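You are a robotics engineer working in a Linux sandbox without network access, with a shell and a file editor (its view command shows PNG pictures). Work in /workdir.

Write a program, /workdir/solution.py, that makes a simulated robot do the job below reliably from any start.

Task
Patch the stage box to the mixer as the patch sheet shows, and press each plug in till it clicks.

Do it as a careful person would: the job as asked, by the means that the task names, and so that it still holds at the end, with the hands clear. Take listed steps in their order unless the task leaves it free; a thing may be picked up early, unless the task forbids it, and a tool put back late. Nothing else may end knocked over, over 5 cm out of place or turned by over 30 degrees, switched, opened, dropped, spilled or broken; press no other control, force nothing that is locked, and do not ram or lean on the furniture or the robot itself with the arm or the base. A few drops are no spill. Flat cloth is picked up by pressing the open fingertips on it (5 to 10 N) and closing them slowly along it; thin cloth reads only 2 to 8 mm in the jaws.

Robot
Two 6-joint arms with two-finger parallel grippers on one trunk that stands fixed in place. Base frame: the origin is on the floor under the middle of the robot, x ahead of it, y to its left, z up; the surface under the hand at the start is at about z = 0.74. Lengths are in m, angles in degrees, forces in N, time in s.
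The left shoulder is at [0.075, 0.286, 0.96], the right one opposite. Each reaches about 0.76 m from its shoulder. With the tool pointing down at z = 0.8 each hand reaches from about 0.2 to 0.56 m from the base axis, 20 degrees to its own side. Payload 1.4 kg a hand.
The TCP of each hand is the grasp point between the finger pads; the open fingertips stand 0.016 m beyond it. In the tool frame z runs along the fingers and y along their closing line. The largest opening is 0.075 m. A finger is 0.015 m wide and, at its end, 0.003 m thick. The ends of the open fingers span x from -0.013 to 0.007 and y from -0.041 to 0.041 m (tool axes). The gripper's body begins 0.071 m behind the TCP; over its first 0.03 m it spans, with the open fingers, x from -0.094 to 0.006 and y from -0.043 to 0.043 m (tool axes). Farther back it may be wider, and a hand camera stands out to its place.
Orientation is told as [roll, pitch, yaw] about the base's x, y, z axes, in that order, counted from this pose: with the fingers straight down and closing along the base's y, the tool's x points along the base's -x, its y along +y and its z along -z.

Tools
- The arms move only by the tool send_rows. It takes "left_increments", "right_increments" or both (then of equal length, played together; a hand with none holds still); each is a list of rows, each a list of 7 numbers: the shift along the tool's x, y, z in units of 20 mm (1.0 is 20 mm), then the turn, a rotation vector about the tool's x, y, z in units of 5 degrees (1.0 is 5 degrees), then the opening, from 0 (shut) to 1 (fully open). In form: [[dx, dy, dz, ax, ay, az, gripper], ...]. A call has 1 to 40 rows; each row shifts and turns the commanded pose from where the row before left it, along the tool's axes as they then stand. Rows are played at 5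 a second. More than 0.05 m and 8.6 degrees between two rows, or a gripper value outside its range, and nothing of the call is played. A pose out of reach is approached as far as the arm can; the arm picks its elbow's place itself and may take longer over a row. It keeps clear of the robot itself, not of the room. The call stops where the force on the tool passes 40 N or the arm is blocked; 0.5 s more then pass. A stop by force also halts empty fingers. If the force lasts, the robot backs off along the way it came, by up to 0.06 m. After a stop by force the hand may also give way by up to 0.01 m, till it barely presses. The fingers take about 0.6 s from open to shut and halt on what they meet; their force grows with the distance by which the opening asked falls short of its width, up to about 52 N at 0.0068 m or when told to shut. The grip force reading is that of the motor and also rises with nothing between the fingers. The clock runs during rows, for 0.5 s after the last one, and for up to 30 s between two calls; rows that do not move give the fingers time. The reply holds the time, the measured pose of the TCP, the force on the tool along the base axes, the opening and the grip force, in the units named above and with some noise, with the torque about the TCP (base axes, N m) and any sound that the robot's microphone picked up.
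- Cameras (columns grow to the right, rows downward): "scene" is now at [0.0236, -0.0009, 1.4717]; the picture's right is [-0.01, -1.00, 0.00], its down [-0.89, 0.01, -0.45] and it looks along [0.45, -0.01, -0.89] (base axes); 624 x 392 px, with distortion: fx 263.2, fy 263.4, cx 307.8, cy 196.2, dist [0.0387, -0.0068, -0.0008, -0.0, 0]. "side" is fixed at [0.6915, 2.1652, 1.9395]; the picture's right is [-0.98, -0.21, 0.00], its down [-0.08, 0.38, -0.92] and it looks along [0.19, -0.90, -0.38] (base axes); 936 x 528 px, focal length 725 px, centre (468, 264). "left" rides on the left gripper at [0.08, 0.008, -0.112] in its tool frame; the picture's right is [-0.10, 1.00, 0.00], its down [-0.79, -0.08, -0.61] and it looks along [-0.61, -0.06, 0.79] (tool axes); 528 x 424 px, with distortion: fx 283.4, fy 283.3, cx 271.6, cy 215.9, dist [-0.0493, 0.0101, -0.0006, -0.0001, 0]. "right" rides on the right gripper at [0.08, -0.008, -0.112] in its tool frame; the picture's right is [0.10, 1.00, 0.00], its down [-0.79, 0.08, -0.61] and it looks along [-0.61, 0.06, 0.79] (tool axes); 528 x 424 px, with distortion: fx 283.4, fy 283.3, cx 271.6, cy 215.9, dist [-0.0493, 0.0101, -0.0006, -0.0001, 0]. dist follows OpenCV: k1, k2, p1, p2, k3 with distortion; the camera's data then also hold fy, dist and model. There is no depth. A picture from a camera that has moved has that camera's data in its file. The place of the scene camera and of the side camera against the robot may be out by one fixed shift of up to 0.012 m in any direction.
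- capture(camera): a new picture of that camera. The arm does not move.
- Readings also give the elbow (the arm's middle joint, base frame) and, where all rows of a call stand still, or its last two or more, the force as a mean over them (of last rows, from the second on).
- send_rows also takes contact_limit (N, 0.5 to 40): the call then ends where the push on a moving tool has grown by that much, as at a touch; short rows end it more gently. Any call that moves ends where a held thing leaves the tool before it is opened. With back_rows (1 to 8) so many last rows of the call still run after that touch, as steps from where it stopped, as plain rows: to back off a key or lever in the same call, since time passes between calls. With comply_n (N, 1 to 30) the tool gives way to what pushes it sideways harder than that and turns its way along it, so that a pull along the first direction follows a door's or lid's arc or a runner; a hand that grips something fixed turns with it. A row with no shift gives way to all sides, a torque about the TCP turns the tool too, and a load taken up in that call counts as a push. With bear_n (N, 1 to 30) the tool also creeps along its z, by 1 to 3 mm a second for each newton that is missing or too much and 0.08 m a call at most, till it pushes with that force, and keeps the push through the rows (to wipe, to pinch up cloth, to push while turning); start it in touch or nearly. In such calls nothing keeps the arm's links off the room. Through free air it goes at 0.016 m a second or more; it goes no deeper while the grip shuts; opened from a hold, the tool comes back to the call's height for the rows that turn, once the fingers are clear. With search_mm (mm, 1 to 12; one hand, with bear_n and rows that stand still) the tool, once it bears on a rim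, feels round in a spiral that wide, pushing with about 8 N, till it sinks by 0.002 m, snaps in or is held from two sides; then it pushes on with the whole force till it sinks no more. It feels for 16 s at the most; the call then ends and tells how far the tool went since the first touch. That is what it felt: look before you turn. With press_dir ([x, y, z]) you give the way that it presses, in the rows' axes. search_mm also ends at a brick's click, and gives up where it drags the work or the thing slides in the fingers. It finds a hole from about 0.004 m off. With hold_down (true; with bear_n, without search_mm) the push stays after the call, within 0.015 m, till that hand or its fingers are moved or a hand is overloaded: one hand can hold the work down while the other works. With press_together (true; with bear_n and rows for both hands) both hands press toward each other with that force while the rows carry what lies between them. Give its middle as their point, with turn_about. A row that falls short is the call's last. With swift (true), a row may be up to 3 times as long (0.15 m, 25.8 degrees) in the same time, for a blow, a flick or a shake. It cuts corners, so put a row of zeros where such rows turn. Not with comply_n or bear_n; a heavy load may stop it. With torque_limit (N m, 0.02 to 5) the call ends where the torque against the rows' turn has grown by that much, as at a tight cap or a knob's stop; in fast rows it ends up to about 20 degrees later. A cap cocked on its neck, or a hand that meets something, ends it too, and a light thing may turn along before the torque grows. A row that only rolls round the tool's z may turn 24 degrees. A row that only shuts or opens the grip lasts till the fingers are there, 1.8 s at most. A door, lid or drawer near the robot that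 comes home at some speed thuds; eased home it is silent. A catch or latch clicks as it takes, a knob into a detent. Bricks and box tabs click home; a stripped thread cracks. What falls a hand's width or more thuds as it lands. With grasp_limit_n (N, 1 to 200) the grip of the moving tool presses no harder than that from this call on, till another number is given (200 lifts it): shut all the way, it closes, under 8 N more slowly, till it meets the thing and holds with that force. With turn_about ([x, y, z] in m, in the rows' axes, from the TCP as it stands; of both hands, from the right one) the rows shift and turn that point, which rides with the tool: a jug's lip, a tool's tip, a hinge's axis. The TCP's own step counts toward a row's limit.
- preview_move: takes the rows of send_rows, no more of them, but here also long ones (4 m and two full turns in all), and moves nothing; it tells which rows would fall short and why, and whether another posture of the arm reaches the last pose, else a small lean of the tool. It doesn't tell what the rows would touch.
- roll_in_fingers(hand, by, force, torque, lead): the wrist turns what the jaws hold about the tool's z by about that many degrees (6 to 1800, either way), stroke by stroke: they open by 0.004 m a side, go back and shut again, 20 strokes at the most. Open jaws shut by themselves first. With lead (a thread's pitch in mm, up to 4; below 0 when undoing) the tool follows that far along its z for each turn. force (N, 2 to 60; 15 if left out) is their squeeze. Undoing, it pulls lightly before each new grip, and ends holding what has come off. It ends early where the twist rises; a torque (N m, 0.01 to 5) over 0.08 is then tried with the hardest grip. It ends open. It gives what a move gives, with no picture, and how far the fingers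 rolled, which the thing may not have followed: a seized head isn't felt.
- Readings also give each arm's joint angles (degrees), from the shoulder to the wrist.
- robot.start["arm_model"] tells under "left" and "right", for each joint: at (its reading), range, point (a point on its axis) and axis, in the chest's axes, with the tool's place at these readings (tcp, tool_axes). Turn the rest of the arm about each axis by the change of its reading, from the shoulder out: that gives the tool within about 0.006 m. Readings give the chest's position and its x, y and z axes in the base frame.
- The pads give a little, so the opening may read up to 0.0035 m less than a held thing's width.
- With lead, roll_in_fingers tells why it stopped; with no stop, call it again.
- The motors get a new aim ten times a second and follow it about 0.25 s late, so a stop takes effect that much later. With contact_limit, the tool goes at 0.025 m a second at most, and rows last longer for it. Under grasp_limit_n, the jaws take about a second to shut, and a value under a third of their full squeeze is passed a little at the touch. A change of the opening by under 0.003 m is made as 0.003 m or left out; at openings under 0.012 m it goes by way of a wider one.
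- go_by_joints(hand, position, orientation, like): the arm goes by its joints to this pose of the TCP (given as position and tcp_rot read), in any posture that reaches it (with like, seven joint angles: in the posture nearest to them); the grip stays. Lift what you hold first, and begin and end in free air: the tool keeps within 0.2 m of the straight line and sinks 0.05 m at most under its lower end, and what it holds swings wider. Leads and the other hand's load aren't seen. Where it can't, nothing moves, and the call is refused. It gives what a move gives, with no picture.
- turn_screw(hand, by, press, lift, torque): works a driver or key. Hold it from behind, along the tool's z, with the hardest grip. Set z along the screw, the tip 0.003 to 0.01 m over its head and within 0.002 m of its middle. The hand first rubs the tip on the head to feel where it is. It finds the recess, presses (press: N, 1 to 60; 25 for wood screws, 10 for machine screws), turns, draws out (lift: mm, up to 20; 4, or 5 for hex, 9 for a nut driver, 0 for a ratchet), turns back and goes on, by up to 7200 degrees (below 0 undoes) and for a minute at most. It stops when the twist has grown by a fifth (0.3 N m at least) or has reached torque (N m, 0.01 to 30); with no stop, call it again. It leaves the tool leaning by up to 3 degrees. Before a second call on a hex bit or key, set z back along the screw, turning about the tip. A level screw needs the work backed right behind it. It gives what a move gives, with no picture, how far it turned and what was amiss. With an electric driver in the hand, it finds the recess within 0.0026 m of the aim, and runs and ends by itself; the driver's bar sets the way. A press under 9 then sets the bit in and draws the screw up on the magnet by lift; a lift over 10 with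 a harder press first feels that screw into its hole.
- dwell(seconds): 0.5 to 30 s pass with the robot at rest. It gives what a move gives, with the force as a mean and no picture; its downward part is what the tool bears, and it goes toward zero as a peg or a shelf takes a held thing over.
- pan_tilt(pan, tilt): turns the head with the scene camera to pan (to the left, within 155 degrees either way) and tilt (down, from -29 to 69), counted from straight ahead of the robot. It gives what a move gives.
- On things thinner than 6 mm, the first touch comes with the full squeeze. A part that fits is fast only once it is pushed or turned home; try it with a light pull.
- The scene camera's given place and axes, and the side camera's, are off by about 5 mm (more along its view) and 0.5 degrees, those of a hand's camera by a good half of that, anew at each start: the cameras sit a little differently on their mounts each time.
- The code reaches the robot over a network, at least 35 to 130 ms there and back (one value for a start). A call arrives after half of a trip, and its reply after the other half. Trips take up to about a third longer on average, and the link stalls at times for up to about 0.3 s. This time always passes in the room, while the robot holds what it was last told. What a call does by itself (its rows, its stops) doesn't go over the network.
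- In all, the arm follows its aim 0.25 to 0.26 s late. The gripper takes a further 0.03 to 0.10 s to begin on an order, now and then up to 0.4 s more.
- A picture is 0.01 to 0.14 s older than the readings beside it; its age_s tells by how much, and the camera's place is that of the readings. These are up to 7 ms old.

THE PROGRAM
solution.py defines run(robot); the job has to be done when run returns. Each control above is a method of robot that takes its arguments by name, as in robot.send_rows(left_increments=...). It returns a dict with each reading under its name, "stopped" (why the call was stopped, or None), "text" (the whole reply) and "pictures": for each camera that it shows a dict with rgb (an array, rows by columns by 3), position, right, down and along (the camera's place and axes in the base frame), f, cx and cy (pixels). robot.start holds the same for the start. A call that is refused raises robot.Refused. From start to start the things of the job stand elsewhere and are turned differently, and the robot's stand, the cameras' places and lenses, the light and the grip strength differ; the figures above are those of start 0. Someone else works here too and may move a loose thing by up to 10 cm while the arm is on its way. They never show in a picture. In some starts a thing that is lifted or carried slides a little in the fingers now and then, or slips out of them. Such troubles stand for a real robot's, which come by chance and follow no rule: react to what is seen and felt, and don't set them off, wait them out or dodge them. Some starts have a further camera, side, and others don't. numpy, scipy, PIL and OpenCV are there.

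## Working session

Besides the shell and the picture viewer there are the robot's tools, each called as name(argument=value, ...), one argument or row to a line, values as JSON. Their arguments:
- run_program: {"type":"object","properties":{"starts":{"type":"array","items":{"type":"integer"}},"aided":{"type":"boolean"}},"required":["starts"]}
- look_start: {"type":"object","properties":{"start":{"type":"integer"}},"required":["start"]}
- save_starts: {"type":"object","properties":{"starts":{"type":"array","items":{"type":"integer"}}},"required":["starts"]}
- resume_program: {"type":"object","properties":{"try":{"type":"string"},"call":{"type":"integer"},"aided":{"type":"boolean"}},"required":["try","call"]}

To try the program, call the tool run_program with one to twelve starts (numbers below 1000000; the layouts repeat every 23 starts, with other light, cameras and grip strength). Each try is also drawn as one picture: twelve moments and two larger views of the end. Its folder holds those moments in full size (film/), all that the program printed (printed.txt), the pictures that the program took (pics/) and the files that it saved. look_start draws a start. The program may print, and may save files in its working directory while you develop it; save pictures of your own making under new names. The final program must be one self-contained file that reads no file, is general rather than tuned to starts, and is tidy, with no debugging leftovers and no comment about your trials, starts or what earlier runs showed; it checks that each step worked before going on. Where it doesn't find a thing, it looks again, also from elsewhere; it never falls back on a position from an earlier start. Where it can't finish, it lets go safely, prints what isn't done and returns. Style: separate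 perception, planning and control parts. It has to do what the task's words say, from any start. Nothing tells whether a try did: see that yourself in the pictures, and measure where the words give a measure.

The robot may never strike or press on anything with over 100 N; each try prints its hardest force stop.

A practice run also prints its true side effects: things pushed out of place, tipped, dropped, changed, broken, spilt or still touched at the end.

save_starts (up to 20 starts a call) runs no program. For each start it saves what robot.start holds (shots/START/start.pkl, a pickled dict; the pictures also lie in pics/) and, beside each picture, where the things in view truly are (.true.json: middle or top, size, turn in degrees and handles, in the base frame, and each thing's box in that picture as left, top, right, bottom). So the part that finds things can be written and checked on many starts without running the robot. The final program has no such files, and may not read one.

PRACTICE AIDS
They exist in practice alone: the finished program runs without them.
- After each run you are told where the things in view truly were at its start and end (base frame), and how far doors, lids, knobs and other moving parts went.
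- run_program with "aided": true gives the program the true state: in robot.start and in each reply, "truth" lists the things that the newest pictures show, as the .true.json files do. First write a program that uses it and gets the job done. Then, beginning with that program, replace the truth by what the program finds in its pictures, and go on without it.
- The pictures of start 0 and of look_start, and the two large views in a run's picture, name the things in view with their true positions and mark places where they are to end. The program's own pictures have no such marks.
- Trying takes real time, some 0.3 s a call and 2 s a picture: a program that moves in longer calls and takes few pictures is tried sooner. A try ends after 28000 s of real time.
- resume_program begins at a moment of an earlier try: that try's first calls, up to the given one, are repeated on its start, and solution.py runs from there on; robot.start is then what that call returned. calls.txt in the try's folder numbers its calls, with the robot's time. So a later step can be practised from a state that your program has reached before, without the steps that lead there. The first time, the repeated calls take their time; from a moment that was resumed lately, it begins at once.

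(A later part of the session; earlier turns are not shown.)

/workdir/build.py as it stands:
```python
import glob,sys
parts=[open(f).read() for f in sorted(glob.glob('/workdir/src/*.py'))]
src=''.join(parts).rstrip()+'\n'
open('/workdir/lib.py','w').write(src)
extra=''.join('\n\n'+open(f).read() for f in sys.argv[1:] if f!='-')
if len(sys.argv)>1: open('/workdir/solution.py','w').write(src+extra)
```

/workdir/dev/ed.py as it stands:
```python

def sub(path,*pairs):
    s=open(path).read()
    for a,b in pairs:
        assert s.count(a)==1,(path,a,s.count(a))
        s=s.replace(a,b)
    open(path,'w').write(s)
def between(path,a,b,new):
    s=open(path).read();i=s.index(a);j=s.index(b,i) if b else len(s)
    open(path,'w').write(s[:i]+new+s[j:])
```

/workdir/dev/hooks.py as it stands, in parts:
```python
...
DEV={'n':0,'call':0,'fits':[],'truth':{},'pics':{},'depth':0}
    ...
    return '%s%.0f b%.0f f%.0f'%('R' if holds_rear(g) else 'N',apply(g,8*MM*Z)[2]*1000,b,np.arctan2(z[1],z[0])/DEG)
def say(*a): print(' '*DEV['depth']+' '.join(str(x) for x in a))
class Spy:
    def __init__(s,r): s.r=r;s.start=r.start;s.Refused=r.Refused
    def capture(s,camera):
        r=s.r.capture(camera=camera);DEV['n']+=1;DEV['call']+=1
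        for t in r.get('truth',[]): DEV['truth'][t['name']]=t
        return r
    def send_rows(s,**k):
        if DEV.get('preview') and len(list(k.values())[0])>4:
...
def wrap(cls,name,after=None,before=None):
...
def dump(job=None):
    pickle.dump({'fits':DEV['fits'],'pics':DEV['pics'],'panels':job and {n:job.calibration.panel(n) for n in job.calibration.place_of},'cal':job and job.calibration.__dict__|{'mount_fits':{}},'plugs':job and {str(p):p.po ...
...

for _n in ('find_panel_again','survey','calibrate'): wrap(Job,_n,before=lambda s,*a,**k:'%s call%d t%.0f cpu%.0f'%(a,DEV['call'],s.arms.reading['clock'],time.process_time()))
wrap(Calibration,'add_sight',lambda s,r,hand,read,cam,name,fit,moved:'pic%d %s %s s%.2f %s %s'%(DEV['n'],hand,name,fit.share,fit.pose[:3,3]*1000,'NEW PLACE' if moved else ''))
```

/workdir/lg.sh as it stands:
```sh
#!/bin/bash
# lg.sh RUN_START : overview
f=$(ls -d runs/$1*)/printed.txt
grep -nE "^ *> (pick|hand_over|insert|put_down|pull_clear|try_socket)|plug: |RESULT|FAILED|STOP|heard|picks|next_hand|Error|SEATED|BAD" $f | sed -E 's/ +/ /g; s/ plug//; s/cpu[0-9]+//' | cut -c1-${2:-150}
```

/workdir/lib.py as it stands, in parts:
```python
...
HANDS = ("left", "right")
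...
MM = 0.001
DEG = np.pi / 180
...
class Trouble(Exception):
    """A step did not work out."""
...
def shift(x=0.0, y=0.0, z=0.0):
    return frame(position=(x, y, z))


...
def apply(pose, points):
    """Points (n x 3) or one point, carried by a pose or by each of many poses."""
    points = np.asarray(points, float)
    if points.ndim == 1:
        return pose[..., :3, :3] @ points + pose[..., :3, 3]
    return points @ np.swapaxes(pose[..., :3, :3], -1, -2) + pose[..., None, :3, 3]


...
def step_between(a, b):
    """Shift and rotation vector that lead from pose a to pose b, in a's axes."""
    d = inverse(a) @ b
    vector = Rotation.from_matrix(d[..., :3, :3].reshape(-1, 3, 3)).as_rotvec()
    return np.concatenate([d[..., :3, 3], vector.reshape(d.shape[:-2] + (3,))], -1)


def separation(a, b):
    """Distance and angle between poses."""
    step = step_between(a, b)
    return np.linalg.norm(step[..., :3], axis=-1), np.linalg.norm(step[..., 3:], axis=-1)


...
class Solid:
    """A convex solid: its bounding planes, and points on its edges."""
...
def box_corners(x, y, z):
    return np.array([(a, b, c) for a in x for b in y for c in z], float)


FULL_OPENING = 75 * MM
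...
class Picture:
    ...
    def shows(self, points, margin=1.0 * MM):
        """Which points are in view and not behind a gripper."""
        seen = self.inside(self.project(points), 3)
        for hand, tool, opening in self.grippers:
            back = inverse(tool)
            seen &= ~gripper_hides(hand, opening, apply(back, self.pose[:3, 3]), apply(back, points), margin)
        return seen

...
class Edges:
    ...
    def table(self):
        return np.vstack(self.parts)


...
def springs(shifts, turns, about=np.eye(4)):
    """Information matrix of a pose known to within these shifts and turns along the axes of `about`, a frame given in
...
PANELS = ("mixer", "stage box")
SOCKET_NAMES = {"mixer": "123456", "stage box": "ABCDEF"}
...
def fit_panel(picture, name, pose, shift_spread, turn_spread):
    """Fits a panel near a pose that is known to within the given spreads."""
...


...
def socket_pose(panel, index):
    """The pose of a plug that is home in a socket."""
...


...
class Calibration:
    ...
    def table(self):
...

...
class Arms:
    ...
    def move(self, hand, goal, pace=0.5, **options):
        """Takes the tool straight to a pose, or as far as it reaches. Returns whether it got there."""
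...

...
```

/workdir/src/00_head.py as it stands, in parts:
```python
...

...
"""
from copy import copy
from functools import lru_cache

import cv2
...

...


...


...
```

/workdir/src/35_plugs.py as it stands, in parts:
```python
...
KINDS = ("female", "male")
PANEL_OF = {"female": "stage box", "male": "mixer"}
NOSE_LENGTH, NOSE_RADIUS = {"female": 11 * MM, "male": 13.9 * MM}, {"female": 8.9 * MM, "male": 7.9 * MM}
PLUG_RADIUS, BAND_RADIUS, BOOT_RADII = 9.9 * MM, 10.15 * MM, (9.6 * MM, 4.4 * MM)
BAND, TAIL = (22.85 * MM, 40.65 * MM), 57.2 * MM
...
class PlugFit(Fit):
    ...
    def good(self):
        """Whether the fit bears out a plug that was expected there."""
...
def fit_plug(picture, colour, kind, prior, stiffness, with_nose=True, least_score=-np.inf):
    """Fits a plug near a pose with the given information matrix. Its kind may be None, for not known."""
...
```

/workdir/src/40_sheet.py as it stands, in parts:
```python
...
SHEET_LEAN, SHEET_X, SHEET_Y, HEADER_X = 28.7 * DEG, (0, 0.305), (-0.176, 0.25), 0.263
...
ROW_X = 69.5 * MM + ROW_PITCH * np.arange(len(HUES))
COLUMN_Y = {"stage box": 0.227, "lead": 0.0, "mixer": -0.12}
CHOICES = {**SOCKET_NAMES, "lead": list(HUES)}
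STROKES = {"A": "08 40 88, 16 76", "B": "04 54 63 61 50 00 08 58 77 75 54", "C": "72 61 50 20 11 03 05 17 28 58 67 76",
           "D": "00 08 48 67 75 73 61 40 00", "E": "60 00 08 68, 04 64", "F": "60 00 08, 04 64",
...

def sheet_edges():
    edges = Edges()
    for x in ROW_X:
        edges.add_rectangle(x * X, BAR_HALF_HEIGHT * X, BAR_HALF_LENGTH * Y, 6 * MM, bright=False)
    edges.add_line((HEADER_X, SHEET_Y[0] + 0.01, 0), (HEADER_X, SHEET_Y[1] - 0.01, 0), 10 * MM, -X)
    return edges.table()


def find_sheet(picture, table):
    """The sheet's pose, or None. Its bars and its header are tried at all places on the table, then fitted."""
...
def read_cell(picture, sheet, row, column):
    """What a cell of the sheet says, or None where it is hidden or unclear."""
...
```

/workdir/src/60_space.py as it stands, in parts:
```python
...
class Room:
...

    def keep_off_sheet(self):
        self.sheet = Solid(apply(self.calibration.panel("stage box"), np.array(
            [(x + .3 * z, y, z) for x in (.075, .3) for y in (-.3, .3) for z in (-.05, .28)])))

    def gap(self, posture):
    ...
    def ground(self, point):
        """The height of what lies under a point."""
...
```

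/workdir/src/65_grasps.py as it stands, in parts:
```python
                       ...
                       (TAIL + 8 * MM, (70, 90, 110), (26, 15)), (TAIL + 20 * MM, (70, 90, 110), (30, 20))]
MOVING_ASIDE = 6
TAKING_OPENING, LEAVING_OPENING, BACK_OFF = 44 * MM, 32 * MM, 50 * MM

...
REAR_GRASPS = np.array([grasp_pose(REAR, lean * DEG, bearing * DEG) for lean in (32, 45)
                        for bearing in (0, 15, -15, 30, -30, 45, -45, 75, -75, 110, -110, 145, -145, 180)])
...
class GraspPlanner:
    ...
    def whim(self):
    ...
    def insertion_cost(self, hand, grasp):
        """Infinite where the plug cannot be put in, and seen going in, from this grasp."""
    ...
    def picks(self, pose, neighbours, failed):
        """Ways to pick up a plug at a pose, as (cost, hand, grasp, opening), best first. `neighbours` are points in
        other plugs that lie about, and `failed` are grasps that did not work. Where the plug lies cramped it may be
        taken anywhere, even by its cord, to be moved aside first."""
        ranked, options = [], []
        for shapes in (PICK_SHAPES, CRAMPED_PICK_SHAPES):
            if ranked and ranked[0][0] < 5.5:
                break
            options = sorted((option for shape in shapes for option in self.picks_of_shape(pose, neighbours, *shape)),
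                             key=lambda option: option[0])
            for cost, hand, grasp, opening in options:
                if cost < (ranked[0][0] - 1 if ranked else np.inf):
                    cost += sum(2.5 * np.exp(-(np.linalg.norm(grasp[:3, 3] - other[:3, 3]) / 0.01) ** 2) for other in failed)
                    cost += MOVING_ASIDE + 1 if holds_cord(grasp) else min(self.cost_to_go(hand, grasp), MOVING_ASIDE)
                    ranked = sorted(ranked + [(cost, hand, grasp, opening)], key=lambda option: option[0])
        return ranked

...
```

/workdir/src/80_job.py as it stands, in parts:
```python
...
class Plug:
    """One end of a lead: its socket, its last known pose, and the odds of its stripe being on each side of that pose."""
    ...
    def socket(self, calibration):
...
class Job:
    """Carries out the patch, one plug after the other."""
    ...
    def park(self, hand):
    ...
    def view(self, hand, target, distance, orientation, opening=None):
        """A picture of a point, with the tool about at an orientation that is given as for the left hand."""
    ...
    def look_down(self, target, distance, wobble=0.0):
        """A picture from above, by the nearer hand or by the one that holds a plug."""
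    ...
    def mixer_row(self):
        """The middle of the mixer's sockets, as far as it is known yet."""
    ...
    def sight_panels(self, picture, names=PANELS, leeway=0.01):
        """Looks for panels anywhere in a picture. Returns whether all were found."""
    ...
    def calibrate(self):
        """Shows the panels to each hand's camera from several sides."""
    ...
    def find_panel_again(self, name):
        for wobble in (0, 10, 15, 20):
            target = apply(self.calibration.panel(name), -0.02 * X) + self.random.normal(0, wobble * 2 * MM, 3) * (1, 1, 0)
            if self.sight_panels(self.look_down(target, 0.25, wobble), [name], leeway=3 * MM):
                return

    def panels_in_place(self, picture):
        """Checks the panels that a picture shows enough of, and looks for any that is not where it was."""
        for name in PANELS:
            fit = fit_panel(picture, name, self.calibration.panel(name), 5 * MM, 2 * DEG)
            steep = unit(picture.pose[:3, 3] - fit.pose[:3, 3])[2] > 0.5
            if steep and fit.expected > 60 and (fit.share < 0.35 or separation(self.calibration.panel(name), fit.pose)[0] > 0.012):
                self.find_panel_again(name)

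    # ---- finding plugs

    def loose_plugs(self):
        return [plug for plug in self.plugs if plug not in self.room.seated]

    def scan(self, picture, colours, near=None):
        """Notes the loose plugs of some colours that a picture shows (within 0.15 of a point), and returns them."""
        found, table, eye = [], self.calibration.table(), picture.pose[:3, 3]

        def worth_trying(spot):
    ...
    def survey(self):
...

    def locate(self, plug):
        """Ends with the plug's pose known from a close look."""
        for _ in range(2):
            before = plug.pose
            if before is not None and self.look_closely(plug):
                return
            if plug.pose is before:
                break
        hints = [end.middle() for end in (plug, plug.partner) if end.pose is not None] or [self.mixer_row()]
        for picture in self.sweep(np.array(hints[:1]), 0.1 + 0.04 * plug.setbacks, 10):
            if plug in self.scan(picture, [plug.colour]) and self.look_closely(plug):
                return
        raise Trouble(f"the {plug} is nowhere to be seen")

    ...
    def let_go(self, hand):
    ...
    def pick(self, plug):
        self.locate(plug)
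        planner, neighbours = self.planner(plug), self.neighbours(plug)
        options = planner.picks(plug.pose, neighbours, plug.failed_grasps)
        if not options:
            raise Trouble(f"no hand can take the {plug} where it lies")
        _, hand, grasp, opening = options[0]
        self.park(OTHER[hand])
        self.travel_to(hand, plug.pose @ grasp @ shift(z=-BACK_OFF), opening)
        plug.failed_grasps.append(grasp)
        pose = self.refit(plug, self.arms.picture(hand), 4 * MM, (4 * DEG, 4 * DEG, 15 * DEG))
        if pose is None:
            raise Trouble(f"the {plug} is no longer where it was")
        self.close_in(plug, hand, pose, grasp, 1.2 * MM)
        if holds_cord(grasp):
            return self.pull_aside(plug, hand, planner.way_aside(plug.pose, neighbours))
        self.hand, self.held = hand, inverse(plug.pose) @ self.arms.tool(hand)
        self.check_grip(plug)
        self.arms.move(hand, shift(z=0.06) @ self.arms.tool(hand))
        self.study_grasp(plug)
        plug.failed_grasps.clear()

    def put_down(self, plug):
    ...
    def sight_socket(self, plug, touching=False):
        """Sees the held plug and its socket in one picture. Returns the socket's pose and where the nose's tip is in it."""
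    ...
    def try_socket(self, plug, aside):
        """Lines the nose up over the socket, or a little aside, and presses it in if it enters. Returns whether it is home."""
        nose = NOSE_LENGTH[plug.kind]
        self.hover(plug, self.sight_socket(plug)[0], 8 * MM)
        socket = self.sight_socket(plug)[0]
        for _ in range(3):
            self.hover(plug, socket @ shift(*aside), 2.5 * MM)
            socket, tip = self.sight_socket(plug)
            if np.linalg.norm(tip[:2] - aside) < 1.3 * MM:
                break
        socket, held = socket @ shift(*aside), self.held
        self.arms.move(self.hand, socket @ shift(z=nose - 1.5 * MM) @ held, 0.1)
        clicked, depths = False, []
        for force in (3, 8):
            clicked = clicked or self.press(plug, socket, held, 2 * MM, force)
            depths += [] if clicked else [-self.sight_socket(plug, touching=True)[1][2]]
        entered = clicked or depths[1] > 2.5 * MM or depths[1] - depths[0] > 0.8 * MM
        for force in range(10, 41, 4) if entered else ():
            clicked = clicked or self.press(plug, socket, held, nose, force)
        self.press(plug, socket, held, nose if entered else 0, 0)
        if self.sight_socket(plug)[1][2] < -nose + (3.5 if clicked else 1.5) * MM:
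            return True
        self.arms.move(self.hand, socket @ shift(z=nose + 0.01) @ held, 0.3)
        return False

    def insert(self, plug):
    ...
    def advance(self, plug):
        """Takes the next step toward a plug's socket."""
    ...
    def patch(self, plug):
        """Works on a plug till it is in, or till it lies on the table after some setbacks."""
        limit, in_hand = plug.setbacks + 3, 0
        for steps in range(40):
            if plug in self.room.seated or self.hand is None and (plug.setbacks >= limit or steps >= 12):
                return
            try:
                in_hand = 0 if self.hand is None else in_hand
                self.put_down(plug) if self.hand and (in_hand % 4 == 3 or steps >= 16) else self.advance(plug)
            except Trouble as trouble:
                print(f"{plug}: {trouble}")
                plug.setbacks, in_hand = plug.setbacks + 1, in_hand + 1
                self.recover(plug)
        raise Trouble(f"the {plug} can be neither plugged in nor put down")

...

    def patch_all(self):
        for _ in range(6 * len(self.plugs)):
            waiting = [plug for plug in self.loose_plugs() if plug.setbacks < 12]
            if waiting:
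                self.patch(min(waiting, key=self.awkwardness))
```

```bash
cd /workdir && cat > /tmp/e.py <<'EOF'
import sys;sys.path.insert(0,'dev')
from ed import *
between('src/40_sheet.py','STROKES = {','\n\ndef sheet_edges','''STROKES = {"A": "08 40 88, 16 76", "B": "04 44 62 61 40 00 08 58 77 75 44", "C": "72 61 50 20 11 03 05 17 28 58 67 76",
           "D": "00 08 48 67 75 73 61 40 00", "E": "60 00 08 68, 04 64", "F": "60 00 08, 04 64",
           "1": "11 30 38, 18 68", "2": "02 01 10 40 51 53 07 08 58", "3": "01 10 40 51 53 34 55 57 48 18 07",
           "4": "48 40 06 56", "5": "50 10 04 13 43 54 56 48 18 07", "6": "51 40 20 11 02 06 17 28 48 55 44 33 14"}
''')
sub('src/60_space.py',
('''    def keep_off_sheet(self):
        self.sheet = Solid(apply(self.calibration.panel("stage box"), np.array(
            [(x + .3 * z, y, z) for x in (.075, .3) for y in (-.3, .3) for z in (-.05, .28)])))
''','''    def keep_off_sheet(self, pose=None):
        """Takes the sheet for a tent at a pose, or for one that fills the space behind the stage box."""
        if pose is None:
            wedge = [(x + 0.3 * z, y, z) for x in (0.075, 0.3) for y in (-0.3, 0.3) for z in (-0.05, 0.28)]
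            self.sheet = Solid(apply(self.calibration.panel("stage box"), wedge))
        else:
            face = apply(pose, box_corners(SHEET_X, SHEET_Y, [5 * MM]))
            self.sheet = Solid(np.vstack([face, face + 0.3 * X]))
'''))
sub('src/35_plugs.py',
('PLUG_RADIUS, BAND_RADIUS','HOME_DEPTH = {"female": 9.9 * MM, "male": 11.8 * MM}\nPLUG_RADIUS, BAND_RADIUS'))
sub('src/65_grasps.py',
('''        ranked, options = [], []
        for shapes in''','''        if pose[2, 2] > UPRIGHT:
            return sorted(((self.insertion_cost(hand, grasp) + self.whim(), hand, grasp, LEAVING_OPENING) for hand in HANDS
                           for grasp in REAR_GRASPS if self.insertion_cost(hand, grasp) < np.inf), key=lambda option: option[0])
        ranked = []
        for shapes in'''),
('MOVING_ASIDE = 6\n','MOVING_ASIDE, UPRIGHT = 6, np.cos(12 * DEG)\n'))
sub('src/80_job.py',
('''    # ---- finding plugs
''','''    # ---- the sheet

    def read_sheet(self):
        """Looks at the sheet till each of its cells has read the same twice, and lists the plugs that it calls for."""
        readings = {(row, column): [] for row in range(len(ROW_X)) for column in COLUMN_Y}
        target, sheet = apply(self.calibration.panel("stage box"), (0.2, 0, 0.07)), None
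        for number in range(16):
            wobble = self.random.normal(0, min(number / 3, 1), 3)
            try:
                picture = self.view(HANDS[(number + 1) % 2], target + wobble * (0, 0.03 if sheet is not None else 0.1, 0.02),
                                    0.38, (0, -46, 0) + 6 * wobble, FULL_OPENING)
            except Trouble:
                continue
            pose = find_sheet(picture, self.calibration.table())
            if pose is None:
                continue
            sheet = pose
            self.room.keep_off_sheet(sheet)
            for cell, texts in readings.items():
                texts += filter(None, [read_cell(picture, sheet, *cell)])
            unsure = unsure_cells(readings)
            if not unsure:
                break
            target = apply(sheet, np.mean([(ROW_X[row], 0.6 * COLUMN_Y[column], 0) for row, column in unsure], 0))
        else:
            raise Trouble("the patch sheet cannot be read")
        for row in range(len(ROW_X)):
            ends = [Plug(readings[row, "lead"][-1], kind, readings[row, PANEL_OF[kind]][-1]) for kind in KINDS]
            ends[0].partner, ends[1].partner = ends[::-1]
            self.plugs += ends

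    # ---- finding plugs
'''),
('''    def locate(self, plug):
        """Ends with the plug's pose known from a close look."""
''','''    def look_into_sockets(self, plugs, views=2):
        """Looks for plugs of one panel in their sockets. Returns how far above home each that is there stands."""
        name, heights = plugs[0].panel, {}
        for number in range(views):
            unseen = [plug for plug in plugs if plug not in heights]
            if not unseen:
                break
            target = np.mean([apply(plug.socket(self.calibration), 0.015 * Z) for plug in unseen], 0)
            hand = HANDS[(int(target[1] < self.mixer_row()[1] / 2) + number) % 2]
            try:
                picture = self.view(hand, target, 0.21, (0, -20, 0) + self.random.normal(0, 4 * number, 3), FULL_OPENING)
            except Trouble:
                continue
            panel = fit_panel(picture, name, self.calibration.panel(name), 5 * MM, 0.7 * DEG)
            if panel.share < 0.4:
                self.find_panel_again(name)
                continue
            for plug in unseen:
                home = socket_pose(panel.pose, plug.index) @ shift(z=NOSE_LENGTH[plug.kind] - HOME_DEPTH[plug.kind])
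                fit = fit_plug(picture, plug.colour, plug.kind, home, springs((MM, MM, 5 * MM), 2 * DEG), with_nose=False)
                if fit.good():
                    heights[plug], plug.pose = step_between(home, fit.pose)[2], fit.pose
        return heights

    def locate(self, plug):
        """Ends with the plug's pose known from a close look."""
        if plug.pose is not None and separation(plug.pose, plug.socket(self.calibration))[0] < 0.04:
            if self.look_into_sockets([plug]):
                return
'''),
('''        if self.sight_socket(plug)[1][2] < -nose + (3.5 if clicked else 1.5) * MM:
''','''        if self.sight_socket(plug)[1][2] < (2.5 if clicked else 0.7) * MM - HOME_DEPTH[plug.kind]:
'''),
('''                self.put_down(plug) if self.hand and (in_hand % 4 == 3 or steps >= 16) else self.advance(plug)
''','''                if self.hand and (in_hand % 4 == 3 or steps >= 16):
                    self.put_down(plug)
                else:
                    self.advance(plug)
'''))
between('src/80_job.py','    def patch_all(self):',None,'''    def patch_all(self):
        for _ in range(6 * len(self.plugs)):
            waiting = [plug for plug in self.loose_plugs() if plug.setbacks < 12]
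            if waiting:
                self.patch(min(waiting, key=self.awkwardness))

    def inspect(self):
        """Looks at all plugs that were put in. Returns whether each is still home; the others count as loose again."""
        amiss = []
        for name in PANELS:
            plugs = [plug for plug in self.room.seated if plug.panel == name]
            heights = self.look_into_sockets(plugs, 4) if plugs else {}
            raised = [plug for plug in heights if heights[plug] > 2 * MM]
            heights.update(self.look_into_sockets(raised) if raised else {})
            amiss += [plug for plug in plugs if heights.get(plug, np.inf) > 2 * MM]
        for plug in amiss:
            print(f"{plug}: not seen home in its socket")
            self.room.seated.remove(plug)
        return not amiss

    def work(self):
        self.calibrate()
        self.read_sheet()
        self.survey()
        for _ in range(3):
            self.patch_all()
            if self.inspect():
                break

    def withdraw(self):
        """Lets go, low over the table, of what a hand may still hold, and takes both hands out of the way."""
        if self.hand is not None:
            tool = self.arms.tool(self.hand)
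            drop = max(tool[2, 3] - self.room.ground(tool[:3, 3]) - 0.04, 0)
            self.arms.move(self.hand, shift(z=-drop) @ tool, contact_limit=15)
            self.let_go(self.hand)
        for hand in HANDS * 2:
            try:
                self.park(hand)
            except Trouble:
                self.arms.move(hand, shift(z=0.05) @ self.arms.tool(hand))


def run(robot):
    job = Job(robot)
    for step in (job.work, job.withdraw):
        try:
            step()
        except Trouble as trouble:
            print(f"Given up: {trouble}")
    undone = [f"the {plug} is not in {plug.panel} socket {SOCKET_NAMES[plug.panel][plug.index]}" for plug in job.loose_plugs()]
    if undone or not job.plugs:
        print("Not done:", "; ".join(undone) or "no lead is patched")
    else:
        print("All leads are patched as the sheet shows.")
''')
open('src/40_sheet.py','a').write('''def unsure_cells(readings):
    """The cells whose last two readings differ, and those that say the same as another of their column."""
    texts = {cell: texts[-1] for cell, texts in readings.items() if len(texts) >= 2 and texts[-1] == texts[-2]}
    return [cell for cell in readings if cell not in texts or list(texts.values()).count(texts[cell]) > 1]


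''')
EOF
python3 /tmp/e.py; python3 build.py; python3 t40.py | tail -10
```

```text
1 17 [0.92 0.58 0.71 0.54 0.55 0.52 5.06 3.06] min best 0.91 min margin 0.18 pos sd [0.42 0.24]
2 18 [0.56 0.95 0.75 0.52 0.49 0.48 3.11 3.  ] min best 0.93 min margin 0.17 pos sd [0.46 0.  ]
3 14 [0.6  0.76 0.94 0.6  0.71 0.68 2.14 3.07] min best 0.91 min margin 0.15 pos sd [0.74 0.26]
5 16 [0.48 0.53 0.7  0.4  0.92 0.77 3.38 2.69] min best 0.9 min margin 0.12 pos sd [0.7  0.46]
6 18 [0.49 0.56 0.67 0.47 0.86 0.94 3.06 3.  ] min best 0.93 min margin 0.06 pos sd [0.4 0. ]
A 12 [0.89 0.48 0.24 0.16 0.42 0.56 4.33 3.25] min best 0.85 min margin 0.3 pos sd [1.8 0.6]
B 17 [0.47 0.87 0.69 0.68 0.74 0.68 4.53 2.94] min best 0.84 min margin 0.11 pos sd [1.46 0.24]
C 18 [0.31 0.63 0.93 0.77 0.59 0.49 3.78 2.72] min best 0.9 min margin 0.16 pos sd [1.51 0.45]
E 18 [0.37 0.78 0.61 0.61 0.95 0.81 3.33 2.39] min best 0.94 min margin 0.11 pos sd [1.37 0.49]
F 17 [0.48 0.64 0.45 0.47 0.79 0.93 4.18 3.12] min best 0.92 min margin 0.12 pos sd [1.34 0.32]
```

```bash
cd /workdir && cat > /tmp/e.py <<'EOF'
import sys;sys.path.insert(0,'dev')
from ed import *
sub('src/80_job.py',
('''            if self.look_into_sockets([plug]):
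                return
''','''            height = self.look_into_sockets([plug]).get(plug, np.inf)
            self.room.seated += [plug] * int(height < 1 * MM)
            if height < np.inf:
                return
'''),
('''        self.locate(plug)
        planner,''','''        self.locate(plug)
        if plug in self.room.seated:
            return
        planner,'''),
('''        limit, in_hand = plug.setbacks + 3, 0
''','''        limit, in_hand = plug.setbacks + 3, 0
        if plug.panel == "mixer" and all(other.panel != "mixer" for other in self.room.seated):
            self.find_panel_again("mixer")
'''),
('''            if self.sight_panels(self.look_down(target, 0.25, wobble), [name], leeway=3 * MM):
                return
''','''            with suppress(Trouble):
                if self.sight_panels(self.look_down(target, 0.25, wobble), [name], leeway=3 * MM):
                    return
'''))
sub('src/00_head.py',('from copy import copy\n','from contextlib import suppress\nfrom copy import copy\n'))
sub('dev/hooks.py',("def say(*a): print(' '*DEV['depth']+' '.join(str(x) for x in a))","LOG=[]\ndef say(*a):\n    if not LOG: LOG.append(open('log.txt','w'))\n    LOG[0].write(' '*DEV['depth']+' '.join(str(x) for x in a)+'\\n');LOG[0].flush()\nimport builtins\ndef print(*a):\n    say('!!',*a);builtins.print(*a)"))
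between('dev/hooks.py','SHEET={','\nfor _n in (\'find_panel_again\'','')
s=open('dev/hooks.py').read().replace("('find_panel_again','survey','calibrate')","('find_panel_again','survey','calibrate','read_sheet','inspect','withdraw')")
s+='''wrap(Job,'look_into_sockets',lambda s,r,*a:{str(p):round(h*1000,1) for p,h in r.items()} or 'nothing')
wrap(Job,'read_sheet',lambda s,r:[(str(p),p.index) for p in s.plugs])
wrap(Job,'__init__',lambda s,r,*a:DEV.update(job=s))
_run=run
def run(robot):
    try: _run(Spy(robot))
    except Exception: print(traceback.format_exc())
    job=DEV['job']
    print('SEATED',len(job.room.seated),'pics',DEV['n'],'calls',DEV['call'],'cpu%.0f'%time.process_time(),[(str(p),p.setbacks) for p in job.plugs if p.setbacks])
    dump(job)
'''
open('dev/hooks.py','w').write(s)
EOF
python3 /tmp/e.py; sed -i 's/printed.txt/log.txt/; s/pull_clear/pull_aside|inspect|find_panel_again/; s/plug: |RESULT/!!|look_into/' lg.sh; python3 build.py dev/hooks.py && python3 -c "import solution"
```

```text
(no output)
```

run_program(
  starts=[0,3,8],
  aided=true,
)

```text
start 0: the program ran to its end; ended at 1349 s after 833 calls; force stops 0; side effects: none; picture: runs/019_start0/film.png
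truly, at the start (base frame, m): red lead middle [0.552, -0.407, 0.744]; red female plug middle [0.408, -0.423, 0.75], turned 101.0 degrees; red male plug middle [0.421, -0.471, 0.75], turned -52.0 degrees; blue lead middle [0.509, 0.07, 0.744]; blue female plug middle [0.367, 0.098, 0.75], turned -86.0 degrees; blue male plug middle [0.365, 0.048, 0.75], turned 72.0 degrees; yellow lead middle [0.391, 0.282, 0.745]; yellow female plug middle [0.259, 0.342, 0.75], turned -106.0 degrees; yellow male plug middle [0.246, 0.293, 0.75], turned -107.0 degrees; green lead middle [0.391, -0.358, 0.744]; green female plug middle [0.254, -0.309, 0.75], turned -94.0 degrees; green male plug middle [0.244, -0.358, 0.75], turned -83.0 degrees; orange lead middle [0.431, 0.263, 0.748]; orange female plug middle [0.288, 0.232, 0.75], turned 8.0 degrees; orange male plug middle [0.311, 0.185, 0.75], turned -71.0 degrees; six channel mixer middle [0.329, -0.131, 0.77], turned -87.0 degrees
truly, at the end (base frame, m): red lead middle [0.508, -0.081, 0.839]; red female plug middle [0.508, -0.015, 0.817], turned 3.0 degrees; red male plug middle [0.394, -0.105, 0.816], turned 3.0 degrees; blue lead middle [0.475, -0.001, 0.843]; blue female plug middle [0.511, -0.058, 0.817], turned 4.0 degrees; blue male plug middle [0.391, -0.018, 0.817], turned 2.0 degrees; yellow lead middle [0.44, -0.117, 0.853]; yellow female plug middle [0.511, -0.1, 0.818], turned 5.0 degrees; yellow male plug middle [0.401, -0.237, 0.817], turned 7.0 degrees; green lead middle [0.462, -0.179, 0.836]; green female plug middle [0.519, -0.19, 0.819], turned 3.0 degrees; green male plug middle [0.392, -0.062, 0.816], turned 2.0 degrees; orange lead middle [0.477, -0.07, 0.835]; orange female plug middle [0.521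, -0.233, 0.817], turned 2.0 degrees; orange male plug middle [0.398, 0.062, 0.751], turned 15.0 degrees; six channel mixer middle [0.329, -0.131, 0.77], turned -87.0 degrees
green female plug: the stage box is not where it was
blue male plug: the blue male plug is nowhere to be seen
blue male plug: the blue male plug is nowhere to be seen
blue male plug: the blue male plug is nowhere to be seen
orange male plug: the orange male plug is not in the left hand
orange male plug: the left arm was held up on its way
orange male plug: the left hand did not get to its place
orange male plug: the left arm was held up on its way
orange male plug: the orange male plug is no longer where it was
orange male plug: the left arm was held up on its way
orange male plug: the left arm was held up on its way
orange male plug: the left arm was held up on its way
orange male plug: the left arm was held up on its way
orange male plug: the left arm was held up on its way
orange male plug: the left arm was held up on its way
orange male plug: the right hand does not see the orange male plug
Not done: the orange male plug is not in mixer socket 5
SEATED 9 pics 233 calls 833 cpu144 [('orange male plug', 12), ('green female plug', 1), ('blue male plug', 3)]

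start 3: the program ran to its end; ended at 3337 s after 1781 calls; force stops 0; side effects: none; picture: runs/019_start3/film.png
truly, at the start (base frame, m): red lead middle [0.448, -0.426, 0.744]; red female plug middle [0.312, -0.378, 0.75], turned 75.0 degrees; red male plug middle [0.302, -0.427, 0.75], turned -77.0 degrees; blue lead middle [0.57, 0.145, 0.744]; blue female plug middle [0.427, 0.173, 0.75], turned -86.0 degrees; blue male plug middle [0.425, 0.123, 0.75], turned 72.0 degrees; yellow lead middle [0.525, 0.449, 0.745]; yellow female plug middle [0.393, 0.387, 0.75], turned -54.0 degrees; yellow male plug middle [0.422, 0.345, 0.75], turned 25.0 degrees; green lead middle [0.578, -0.361, 0.744]; green female plug middle [0.467, -0.269, 0.75], turned -114.0 degrees; green male plug middle [0.441, -0.311, 0.75], turned -103.0 degrees; orange lead middle [0.438, 0.342, 0.744]; orange female plug middle [0.309, 0.276, 0.75], turned 127.0 degrees; orange male plug middle [0.337, 0.235, 0.75], turned 133.0 degrees; six channel mixer middle [0.394, -0.057, 0.77], turned -90.0 degrees
truly, at the end (base frame, m): red lead middle [0.536, 0.054, 0.835]; red female plug middle [0.59, 0.124, 0.764], turned 34.0 degrees; red male plug middle [0.412, 0.05, 0.817], turned 27.0 degrees; blue lead middle [0.487, 0.142, 0.808]; blue female plug middle [0.486, 0.159, 0.75], turned -36.0 degrees; blue male plug middle [0.372, 0.129, 0.818], turned 25.0 degrees; yellow lead middle [0.527, -0.008, 0.848]; yellow female plug middle [0.551, 0.013, 0.817], turned 9.0 degrees; yellow male plug middle [0.471, -0.068, 0.816], turned 28.0 degrees; green lead middle [0.5, 0.042, 0.863]; green female plug middle [0.561, -0.074, 0.817], turned 9.0 degrees; green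 male plug middle [0.392, 0.089, 0.816], turned 26.0 degrees; orange lead middle [0.501, 0.08, 0.853]; orange female plug middle [0.472, 0.025, 0.774], turned 5.0 degrees; orange male plug middle [0.451, -0.027, 0.82], turned 27.0 degrees
: the left arm was held up on its way
green male plug: not seen home in its socket
blue male plug: not seen home in its socket
red female plug: not seen home in its socket
orange female plug: not seen home in its socket
red female plug: the red female plug is nowhere to be seen
red female plug: the red female plug is nowhere to be seen
red female plug: the red female plug is nowhere to be seen
orange female plug: the orange female plug is nowhere to be seen
orange female plug: the orange female plug is nowhere to be seen
orange female plug: the orange female plug is not in the right hand
red female plug: the red female plug is nowhere to be seen
red female plug: the red female plug is nowhere to be seen
red female plug: the red female plug is nowhere to be seen
green male plug: the green male plug is no longer where it was
blue male plug: the blue male plug is nowhere to be seen
blue male plug: the blue male plug is nowhere to be seen
blue male plug: the blue male plug is nowhere to be seen
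red female plug: the red female plug is nowhere to be seen
red female plug: the red female plug is nowhere to be seen
red female plug: the red female plug is nowhere to be seen
orange female plug: the orange female plug is not in the left hand
orange female plug: the orange female plug is nowhere to be seen
orange female plug: the orange female plug is nowhere to be seen
red female plug: the red female plug is nowhere to be seen
red female plug: the red female plug is nowhere to be seen
red female plug: the red female plug is nowhere to be seen
orange female plug: the orange female plug is nowhere to be seen
orange female plug: the orange female plug is nowhere to be seen
orange female plug: no hand can take the orange female plug where it lies
blue male plug: the blue male plug is nowhere to be seen
blue male plug: the blue male plug is nowhere to be seen
blue male plug: the blue male plug is nowhere to be seen
blue male plug: the blue male plug is nowhere to be seen
blue male plug: the blue male plug is nowhere to be seen
blue male plug: the blue male plug is nowhere to be seen
Not done: the orange female plug is not in stage box socket F; the blue female plug is not in stage box socket B; the blue male plug is not in mixer socket 1; the red female plug is not in stage box socket A
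SEATED 6 pics 610 calls 1781 cpu571 [('orange female plug', 12), ('orange male plug', 1), ('green male plug', 2), ('blue female plug', 16), ('blue male plug', 12), ('red female plug', 12)]

start 8: the program ran to its end; ended at 930 s after 652 calls; force stops 0; side effects: patch red lead male is still touched; patch green lead is still touched; picture: runs/019_start8/film.png
truly, at the start (base frame, m): red lead middle [0.459, -0.421, 0.745]; red female plug middle [0.32, -0.449, 0.75], turned 93.0 degrees; red male plug middle [0.332, -0.497, 0.75], turned 120.0 degrees; blue lead middle [0.375, 0.161, 0.744]; blue female plug middle [0.233, 0.131, 0.75], turned -65.0 degrees; blue male plug middle [0.25, 0.084, 0.75], turned 97.0 degrees; yellow lead middle [0.469, 0.324, 0.746]; yellow female plug middle [0.333, 0.371, 0.75], turned -100.0 degrees; yellow male plug middle [0.323, 0.325, 0.75], turned -84.0 degrees; green lead middle [0.43, -0.351, 0.745]; green female plug middle [0.285, -0.336, 0.75], turned -90.0 degrees; green male plug middle [0.289, -0.386, 0.75], turned 95.0 degrees; orange lead middle [0.45, 0.276, 0.744]; orange female plug middle [0.307, 0.243, 0.75], turned -68.0 degrees; orange male plug middle [0.327, 0.199, 0.75], turned -65.0 degrees; six channel mixer middle [0.279, -0.116, 0.77], turned -94.0 degrees
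truly, at the end (base frame, m): red lead middle [0.478, -0.101, 0.969]; red female plug middle [0.459, -0.012, 0.817], turned 0.0 degrees; red male plug middle [0.374, -0.153, 0.965], turned -1.0 degrees; blue lead middle [0.438, 0.029, 0.846]; blue female plug middle [0.459, -0.055, 0.817], turned 0.0 degrees; blue male plug middle [0.353, -0.011, 0.816], turned -6.0 degrees; yellow lead middle [0.498, -0.127, 0.815]; yellow female plug middle [0.457, -0.103, 0.818], turned 0.0 degrees; yellow male plug middle [0.48, 0.052, 0.75], turned 13.0 degrees; green lead middle [0.409, -0.16, 0.951]; green female plug middle [0.46, -0.188, 0.818], turned -1.0 degrees; green male plug middle [0.338, -0.192, 0.825], turned -173.0 degrees; orange lead middle [0.389, -0.231, 0.817]; orange female plug middle [0.458, -0.231, 0.818], turned 1.0 degrees; orange male plug middle [0.31, -0.297, 0.752], turned 178.0 degrees; stage box middle [0.443, -0.121, 0.766], turned -90.0 degrees
red male plug: the left arm refused a move: row 1 steps farther than a row can; nothing moved
red male plug: the left arm refused a move: row 1 steps farther than a row can; nothing moved
red male plug: the left arm refused a move: row 1 steps farther than a row can; nothing moved
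red male plug: the left arm refused a move: row 1 steps farther than a row can; nothing moved
red male plug: the left arm refused a move: row 1 steps farther than a row can; nothing moved
red male plug: the left arm refused a move: row 1 steps farther than a row can; nothing moved
red male plug: the left arm refused a move: row 1 steps farther than a row can; nothing moved
red male plug: the left arm refused a move: row 1 steps farther than a row can; nothing moved
red male plug: the left arm refused a move: row 1 steps farther than a row can; nothing moved
red male plug: the left arm refused a move: row 1 steps farther than a row can; nothing moved
red male plug: the left arm refused a move: row 1 steps farther than a row can; nothing moved
red male plug: the left arm refused a move: row 1 steps farther than a row can; nothing moved
red male plug: the left arm refused a move: row 1 steps farther than a row can; nothing moved
red male plug: the left arm refused a move: row 1 steps farther than a row can; nothing moved
red male plug: the left arm refused a move: row 1 steps farther than a row can; nothing moved
red male plug: the left arm refused a move: row 1 steps farther than a row can; nothing moved
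red male plug: the left arm refused a move: row 1 steps farther than a row can; nothing moved
red male plug: the left arm refused a move: row 1 steps farther than a row can; nothing moved
red male plug: the left arm refused a move: row 1 steps farther than a row can; nothing moved
red male plug: the left arm refused a move: row 1 steps farther than a row can; nothing moved
red male plug: the left arm refused a move: row 1 steps farther than a row can; nothing moved
red male plug: the left arm refused a move: row 1 steps farther than a row can; nothing moved
Given up: the red male plug can be neither plugged in nor put down
Given up: the left arm refused a move: row 1 steps farther than a row can; nothing moved
Not done: the orange male plug is not in mixer socket 5; the green male plug is not in mixer socket 2; the yellow male plug is not in mixer socket 6; the red male plug is not in mixer socket 3
SEATED 6 pics 169 calls 615 cpu91 [('orange male plug', 3), ('red male plug', 38)]
```

```bash
cd /workdir && ./lg.sh 019_start0 170 | grep -vE "try_socket" | head -150
```

```text
37:> pick blue female call42 t97 
44: picks ['1.5 left N7 b114 f1 o38', '1.8 right N7 b114 f1 o38']
51:> hand_over blue female call55 t119 
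52: next_hand_over R34 b32 f0 at [387. 121. 916.] gap 8
61:> insert blue female call68 t138 
85: #91 right {} t164 F [ 2.9 2.1 18.8] w 0.0183 ['heard: snap']
90:> pick green female call95 t170 
97: picks ['4.0 right R37 b72 f1 o29', '4.0 right R36 b85 f1 o29']
104:> hand_over green female call107 t185 
105: next_hand_over N7 b-140 f90 at [ 433. -277. 981.] gap 13
114:> hand_over green female call122 t209 
115: next_hand_over R36 b45 f0 at [ 407. -212. 990.] gap 13
124:> insert green female call135 t229 
148: > find_panel_again ('stage box',) call161 t262 
150:!! green female: the stage box is not where it was
152:> insert green female call163 t266 
181: #193 right {} t295 F [ 0. 0.5 17.1] w 0.0183 ['heard: snap']
186:> pick red female call197 t301 
193: picks ['2.0 right N8 b125 f0 o38', '2.1 right N8 b114 f0 o38']
199:> hand_over red female call209 t319 
200: next_hand_over R36 b45 f-15 at [ 356. -263. 968.] gap 9
208:> insert red female call224 t339 
232: #245 left {} t365 F [ 0.8 -1.2 15.8] w 0.0185 ['heard: snap']
237:> pick orange female call249 t371 
246: picks ['4.3 right R36 b100 f25 o38', '5.9 left N8 b90 f0 o38']
253:> hand_over orange female call264 t394 
254: next_hand_over N6 b-100 f-120 at [381. -41. 997.] gap 11
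263:> hand_over orange female call278 t416 
264: next_hand_over R34 b32 f0 at [316. 240. 900.] gap 8
273:> insert orange female call295 t453 
297: #320 right {} t487 F [ 1.5 0.5 19.3] w 0.0184 ['heard: snap']
302:> pick yellow female call324 t492 
315: picks ['1.6 left N8 b125 f0 o38', '1.6 left N8 b114 f0 o38']
321:> hand_over yellow female call339 t514 
322: next_hand_over R36 b45 f15 at [338. 163. 975.] gap 8
330:> insert yellow female call351 t531 
364: #383 right {} t565 F [-1.2 0.2 14.7] w 0.0184 ['heard: snap']
369:> find_panel_again ('mixer',) call387 t571 
371:> pick red male call390 t576 
377: picks ['1.6 right N5 b-102 f67 o38', '1.6 right N6 b-90 f67 o38']
384:> hand_over red male call401 t592 
385: next_hand_over R36 b45 f0 at [ 410. -279. 972.] gap 12
394:> insert red male call415 t612 
419: #435 left {} t636 F [-0.8 4.3 20.7] w 0.0181 ['heard: snap']
424:> pick green male call439 t641 
435: picks ['2.2 right N8 b114 f-171 o38', '2.3 right N9 b102 f-171 o38']
442:> hand_over green male call458 t667 
443: next_hand_over R34 b32 f0 at [ 407. -160. 1015.] gap 5
447: next_hand_over R36 b45 f0 at [ 408. -161. 1014.] gap 6
451: next_hand_over R36 b45 f-45 at [ 414. -159. 1012.] gap 5
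460:> insert green male call482 t717 
485: #503 left {} t747 F [-0.7 -0.7 20.6] w 0.0185 ['heard: snap']
490:> pick blue male call507 t754 
506:!! blue male: the blue male plug is nowhere to be seen
508:> pick blue male call536 t804 
524:!! blue male: the blue male plug is nowhere to be seen
526:> pick blue male call563 t857 
543:!! blue male: the blue male plug is nowhere to be seen
545:> pick yellow male call591 t915 
552: picks ['1.7 left N6 b114 f168 o38', '1.8 left N8 b102 f168 o38']
559:> hand_over yellow male call604 t931 
560: next_hand_over R34 b32 f-15 at [321. -32. 981.] gap 7
569:> insert yellow male call618 t951 
593: #638 right {} t975 F [0. 2.5 9.1] w 0.0183 ['heard: snap']
598:> pick orange male call642 t980 
604: picks ['2.1 left N9 b114 f177 o38', '2.3 left N9 b102 f177 o38']
609: #654 left {} t1000 F [ 0.3 0. -0.2] w 0.0 STOP stopped in row 5 (left hand): the held thing left the tool; the commanded pose is now the measured one ['stopped in ro
610: follow FAILED left miss [-0.1 -0.9 0.4 0.3 0.2 -0.2] goal [343.9 87.5 824.5] q [ 24.7 12.6 142. -14.5 55.1 -40.9] now [ 24.9 12.7 141.8 -14. 55.1 -40.8]
611:!! orange male: the orange male plug is not in the left hand
613:> pick orange male call656 t1003 
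620: picks ['3.6 left R37 b100 f-174 o38', '3.7 right R34 b-60 f-174 o38']
627:> hand_over orange male call669 t1022 
628: next_hand_over N6 b-120 f-0 at [ 466. -100. 1050.] gap 9
637:> hand_over orange male call684 t1047 
638: next_hand_over R36 b45 f-15 at [ 466. -309. 1041.] gap 8
641: follow FAILED left miss [-4.8 14.5 -0.2 -1.9 -0.7 0.2] goal [ 439.3 -226.7 1035.2] q [ 49.5 42. 93.8 -54. 86. 83.7] now [ 49.2 42.8 94.1 -53.2 86.5 83.2]
642:!! orange male: the left arm was held up on its way
644: follow FAILED left miss [ -6.1 -15.6 2.8 2.7 -1. 0.4] goal [ 415.3 -183.7 1018.7] q [ 48.5 34.6 110. -60.8 85.8 83.3] now [ 48.2 34.4 109. -62.5 86.4 83.2]
645:> hand_over orange male call691 t1074 
646: next_hand_over R36 b45 f-30 at [ 430. -319. 1074.] gap 10
650: follow FAILED left miss [-1.4 16.8 -1.6 -3. -0.3 -0.4] goal [ 424.3 -259.7 1069.9] q [ 51.5 42.3 83.1 -43.3 82. 79.6] now [ 51.3 42.6 83.8 -41.3 82.5 79.5]
651:!! orange male: the left hand did not get to its place
653: follow FAILED left miss [ -4.6 -15. 1.9 3.2 -0.9 0.7] goal [ 402.6 -214.1 1052.3] q [ 50.2 33. 100.8 -48.6 81.5 79.5] now [ 50.1 33.1 100.1 -51.3 81.8 79.4]
654:> hand_over orange male call698 t1091 
655: next_hand_over R36 b45 f-15 at [ 401. -333. 1059.] gap 8
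664:> insert orange male call713 t1116 
665: follow FAILED left miss [ -1.6 -19.2 -16.9 4.2 -1.4 1. ] goal [ 383.3 -200.2 878.7] q [ 64.4 59. 44.7 41.2 125.5 37.1] now [ 66.1 56.4 47.9 37.1 124. 35.4]
666:!! orange male: the left arm was held up on its way
668:> put_down orange male call715 t1130 
669:> pick blue male call719 t1140 
676: picks ['5.0 right N6 b114 f177 o29', '5.7 left N6 b114 f-171 o24']
683:> hand_over blue male call735 t1165 
684: next_hand_over R36 b45 f15 at [ 318. -91. 1016.] gap 12
685: pic210 right fit blue male share 0.74 n38 sc1.5 fr0.20 st1 [ 0.8 0.2 -1.7 1. -0.6 127.9] BAD
686: pic210 right fit blue male share 0.73 n37 sc1.5 fr0.20 st1 [ 1.1 0.2 -2.1 0.7 -0.6 127.9] BAD
689: next_hand_over R34 b32 f0 at [338. -79. 997.] gap 7
698:> insert blue male call754 t1204 
728: #782 left {} t1240 F [ 0.7 -0.5 21.3] w 0.0185 ['heard: snap']
733:> pick orange male call786 t1245 
741: picks ['1.9 left N6 b-102 f-68 o38', '4.1 right R34 b-60 f-38 o38']
742: pic224 left fit orange male share 0.59 n31 sc2.3 fr0.64 st0 [10.8 -6.2 -8.9 -0.4 -0.6 -3.9] BAD
743:!! orange male: the orange male plug is no longer where it was
745:> pick orange male call793 t1259 
751: picks ['4.2 left R37 b100 f-36 o38', '4.4 right R34 b-60 f-36 o38']
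758:> hand_over orange male call808 t1282 
759: next_hand_over N6 b-100 f90 at [335. -22. 970.] gap 10
760: follow FAILED left miss [ 3.7 16. 4.3 -3. 0.7 -1. ] goal [364.9 -36.3 978.3] q [30.9 33.7 76.3 48.1 38.3 4.9] now [30.8 34.6 76.9 48.5 41.2 4.4]
761:!! orange male: the left arm was held up on its way
763:> hand_over orange male call809 t1290 
764: next_hand_over N6 b-120 f60 at [434. 41. 937.] gap 8
765: follow FAILED left miss [ 15.9 -12.9 9.1 2.7 3.1 -3.3] goal [458.8 26.8 956.1] q [ 22.1 34.3 74.4 42.2 48.6 -12.1] now [ 23.2 34.8 75.5 44.4 46.9 -10.7]
766:!! orange male: the left arm was held up on its way
768:> hand_over orange male call810 t1293 
769: next_hand_over N6 b-100 f90 at [287. -30. 978.] gap 10
770: follow FAILED left miss [-20.1 6. -10.7 -1.8 -4.3 4.1] goal [319.7 -41.7 977.3] q [33.3 29.5 86.9 44. 35.5 19.7] now [31.7 29.3 85.6 41.7 38.2 17.9]
771:!! orange male: the left arm was held up on its way
773:> put_down orange male call811 t1296 
774: follow FAILED left miss [-15.4 -14.1 -3.6 2.4 -3.1 0.8] goal [422.7 81.3 801.2] q [ 30.5 35.4 99.6 25.9 80.4 -36.9] now [ 31.7 34. 100. 25.2 77. -36.3]
775:!! orange male: the left arm was held up on its way
777:> hand_over orange male call812 t1301 
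778: next_hand_over N6 b-120 f60 at [433. 44. 936.] gap 8
779: follow FAILED left miss [19. -5.7 7.2 0.5 4.6 -2.5] goal [457.9 29.3 954.2] q [ 22.8 34.6 72.8 45. 51.9 -13. ] now [ 23.8 35.8 72.6 49.3 52.7 -13.2]
780:!! orange male: the left arm was held up on its way
782:> hand_over orange male call813 t1305 
783: next_hand_over N6 b-100 f120 at [295. -26. 991.] gap 10
784: follow FAILED left miss [-21.1 1.7 -4.1 0.1 -4. 2.5] goal [328.2 -30.5 985.4] q [33.4 27.3 83.2 51.9 48.2 32.5] now [32.2 27.8 82. 48.9 50.1 31.6]
785:!! orange male: the left arm was held up on its way
787:> hand_over orange male call814 t1309 
788: next_hand_over N6 b-100 f90 at [302. -23. 975.] gap 10
791: pic230 right fit orange male share 0.87 n16 sc1.6 fr0.38 st0 [-3.2 -1.7 3.2 -2. 0.4 -1.4] BAD
792:!! orange male: the right hand does not see the orange male plug
794:> put_down orange male call820 t1321 
795:> inspect () call824 t1329 
801: look_into_sockets {'red male': np.float64(-0.2), 'green male plug': np.float64(-1.5), 'yellow male plug': np.float64(-1.2), 'blue male plug': np.float64(1.4)}
803: pic232 right fit blue female share 0.57 n29 sc1.4 fr0.19 st0 [ 0.5 0.1 2.1 0.4 -0.6 -0. ] BAD
810: look_into_sockets {'green female': np.float64(1.8), 'red female plug': np.float64(0.3), 'orange female plug': np.float64(-0.1), 'yellow female plug': np.float64(-2.0
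812:!! Not done: the orange male is not in mixer socket 5
813:!! SEATED 9 pics 233 calls 833  [('orange male', 12), ('green female plug', 1), ('blue male plug', 3)]
```

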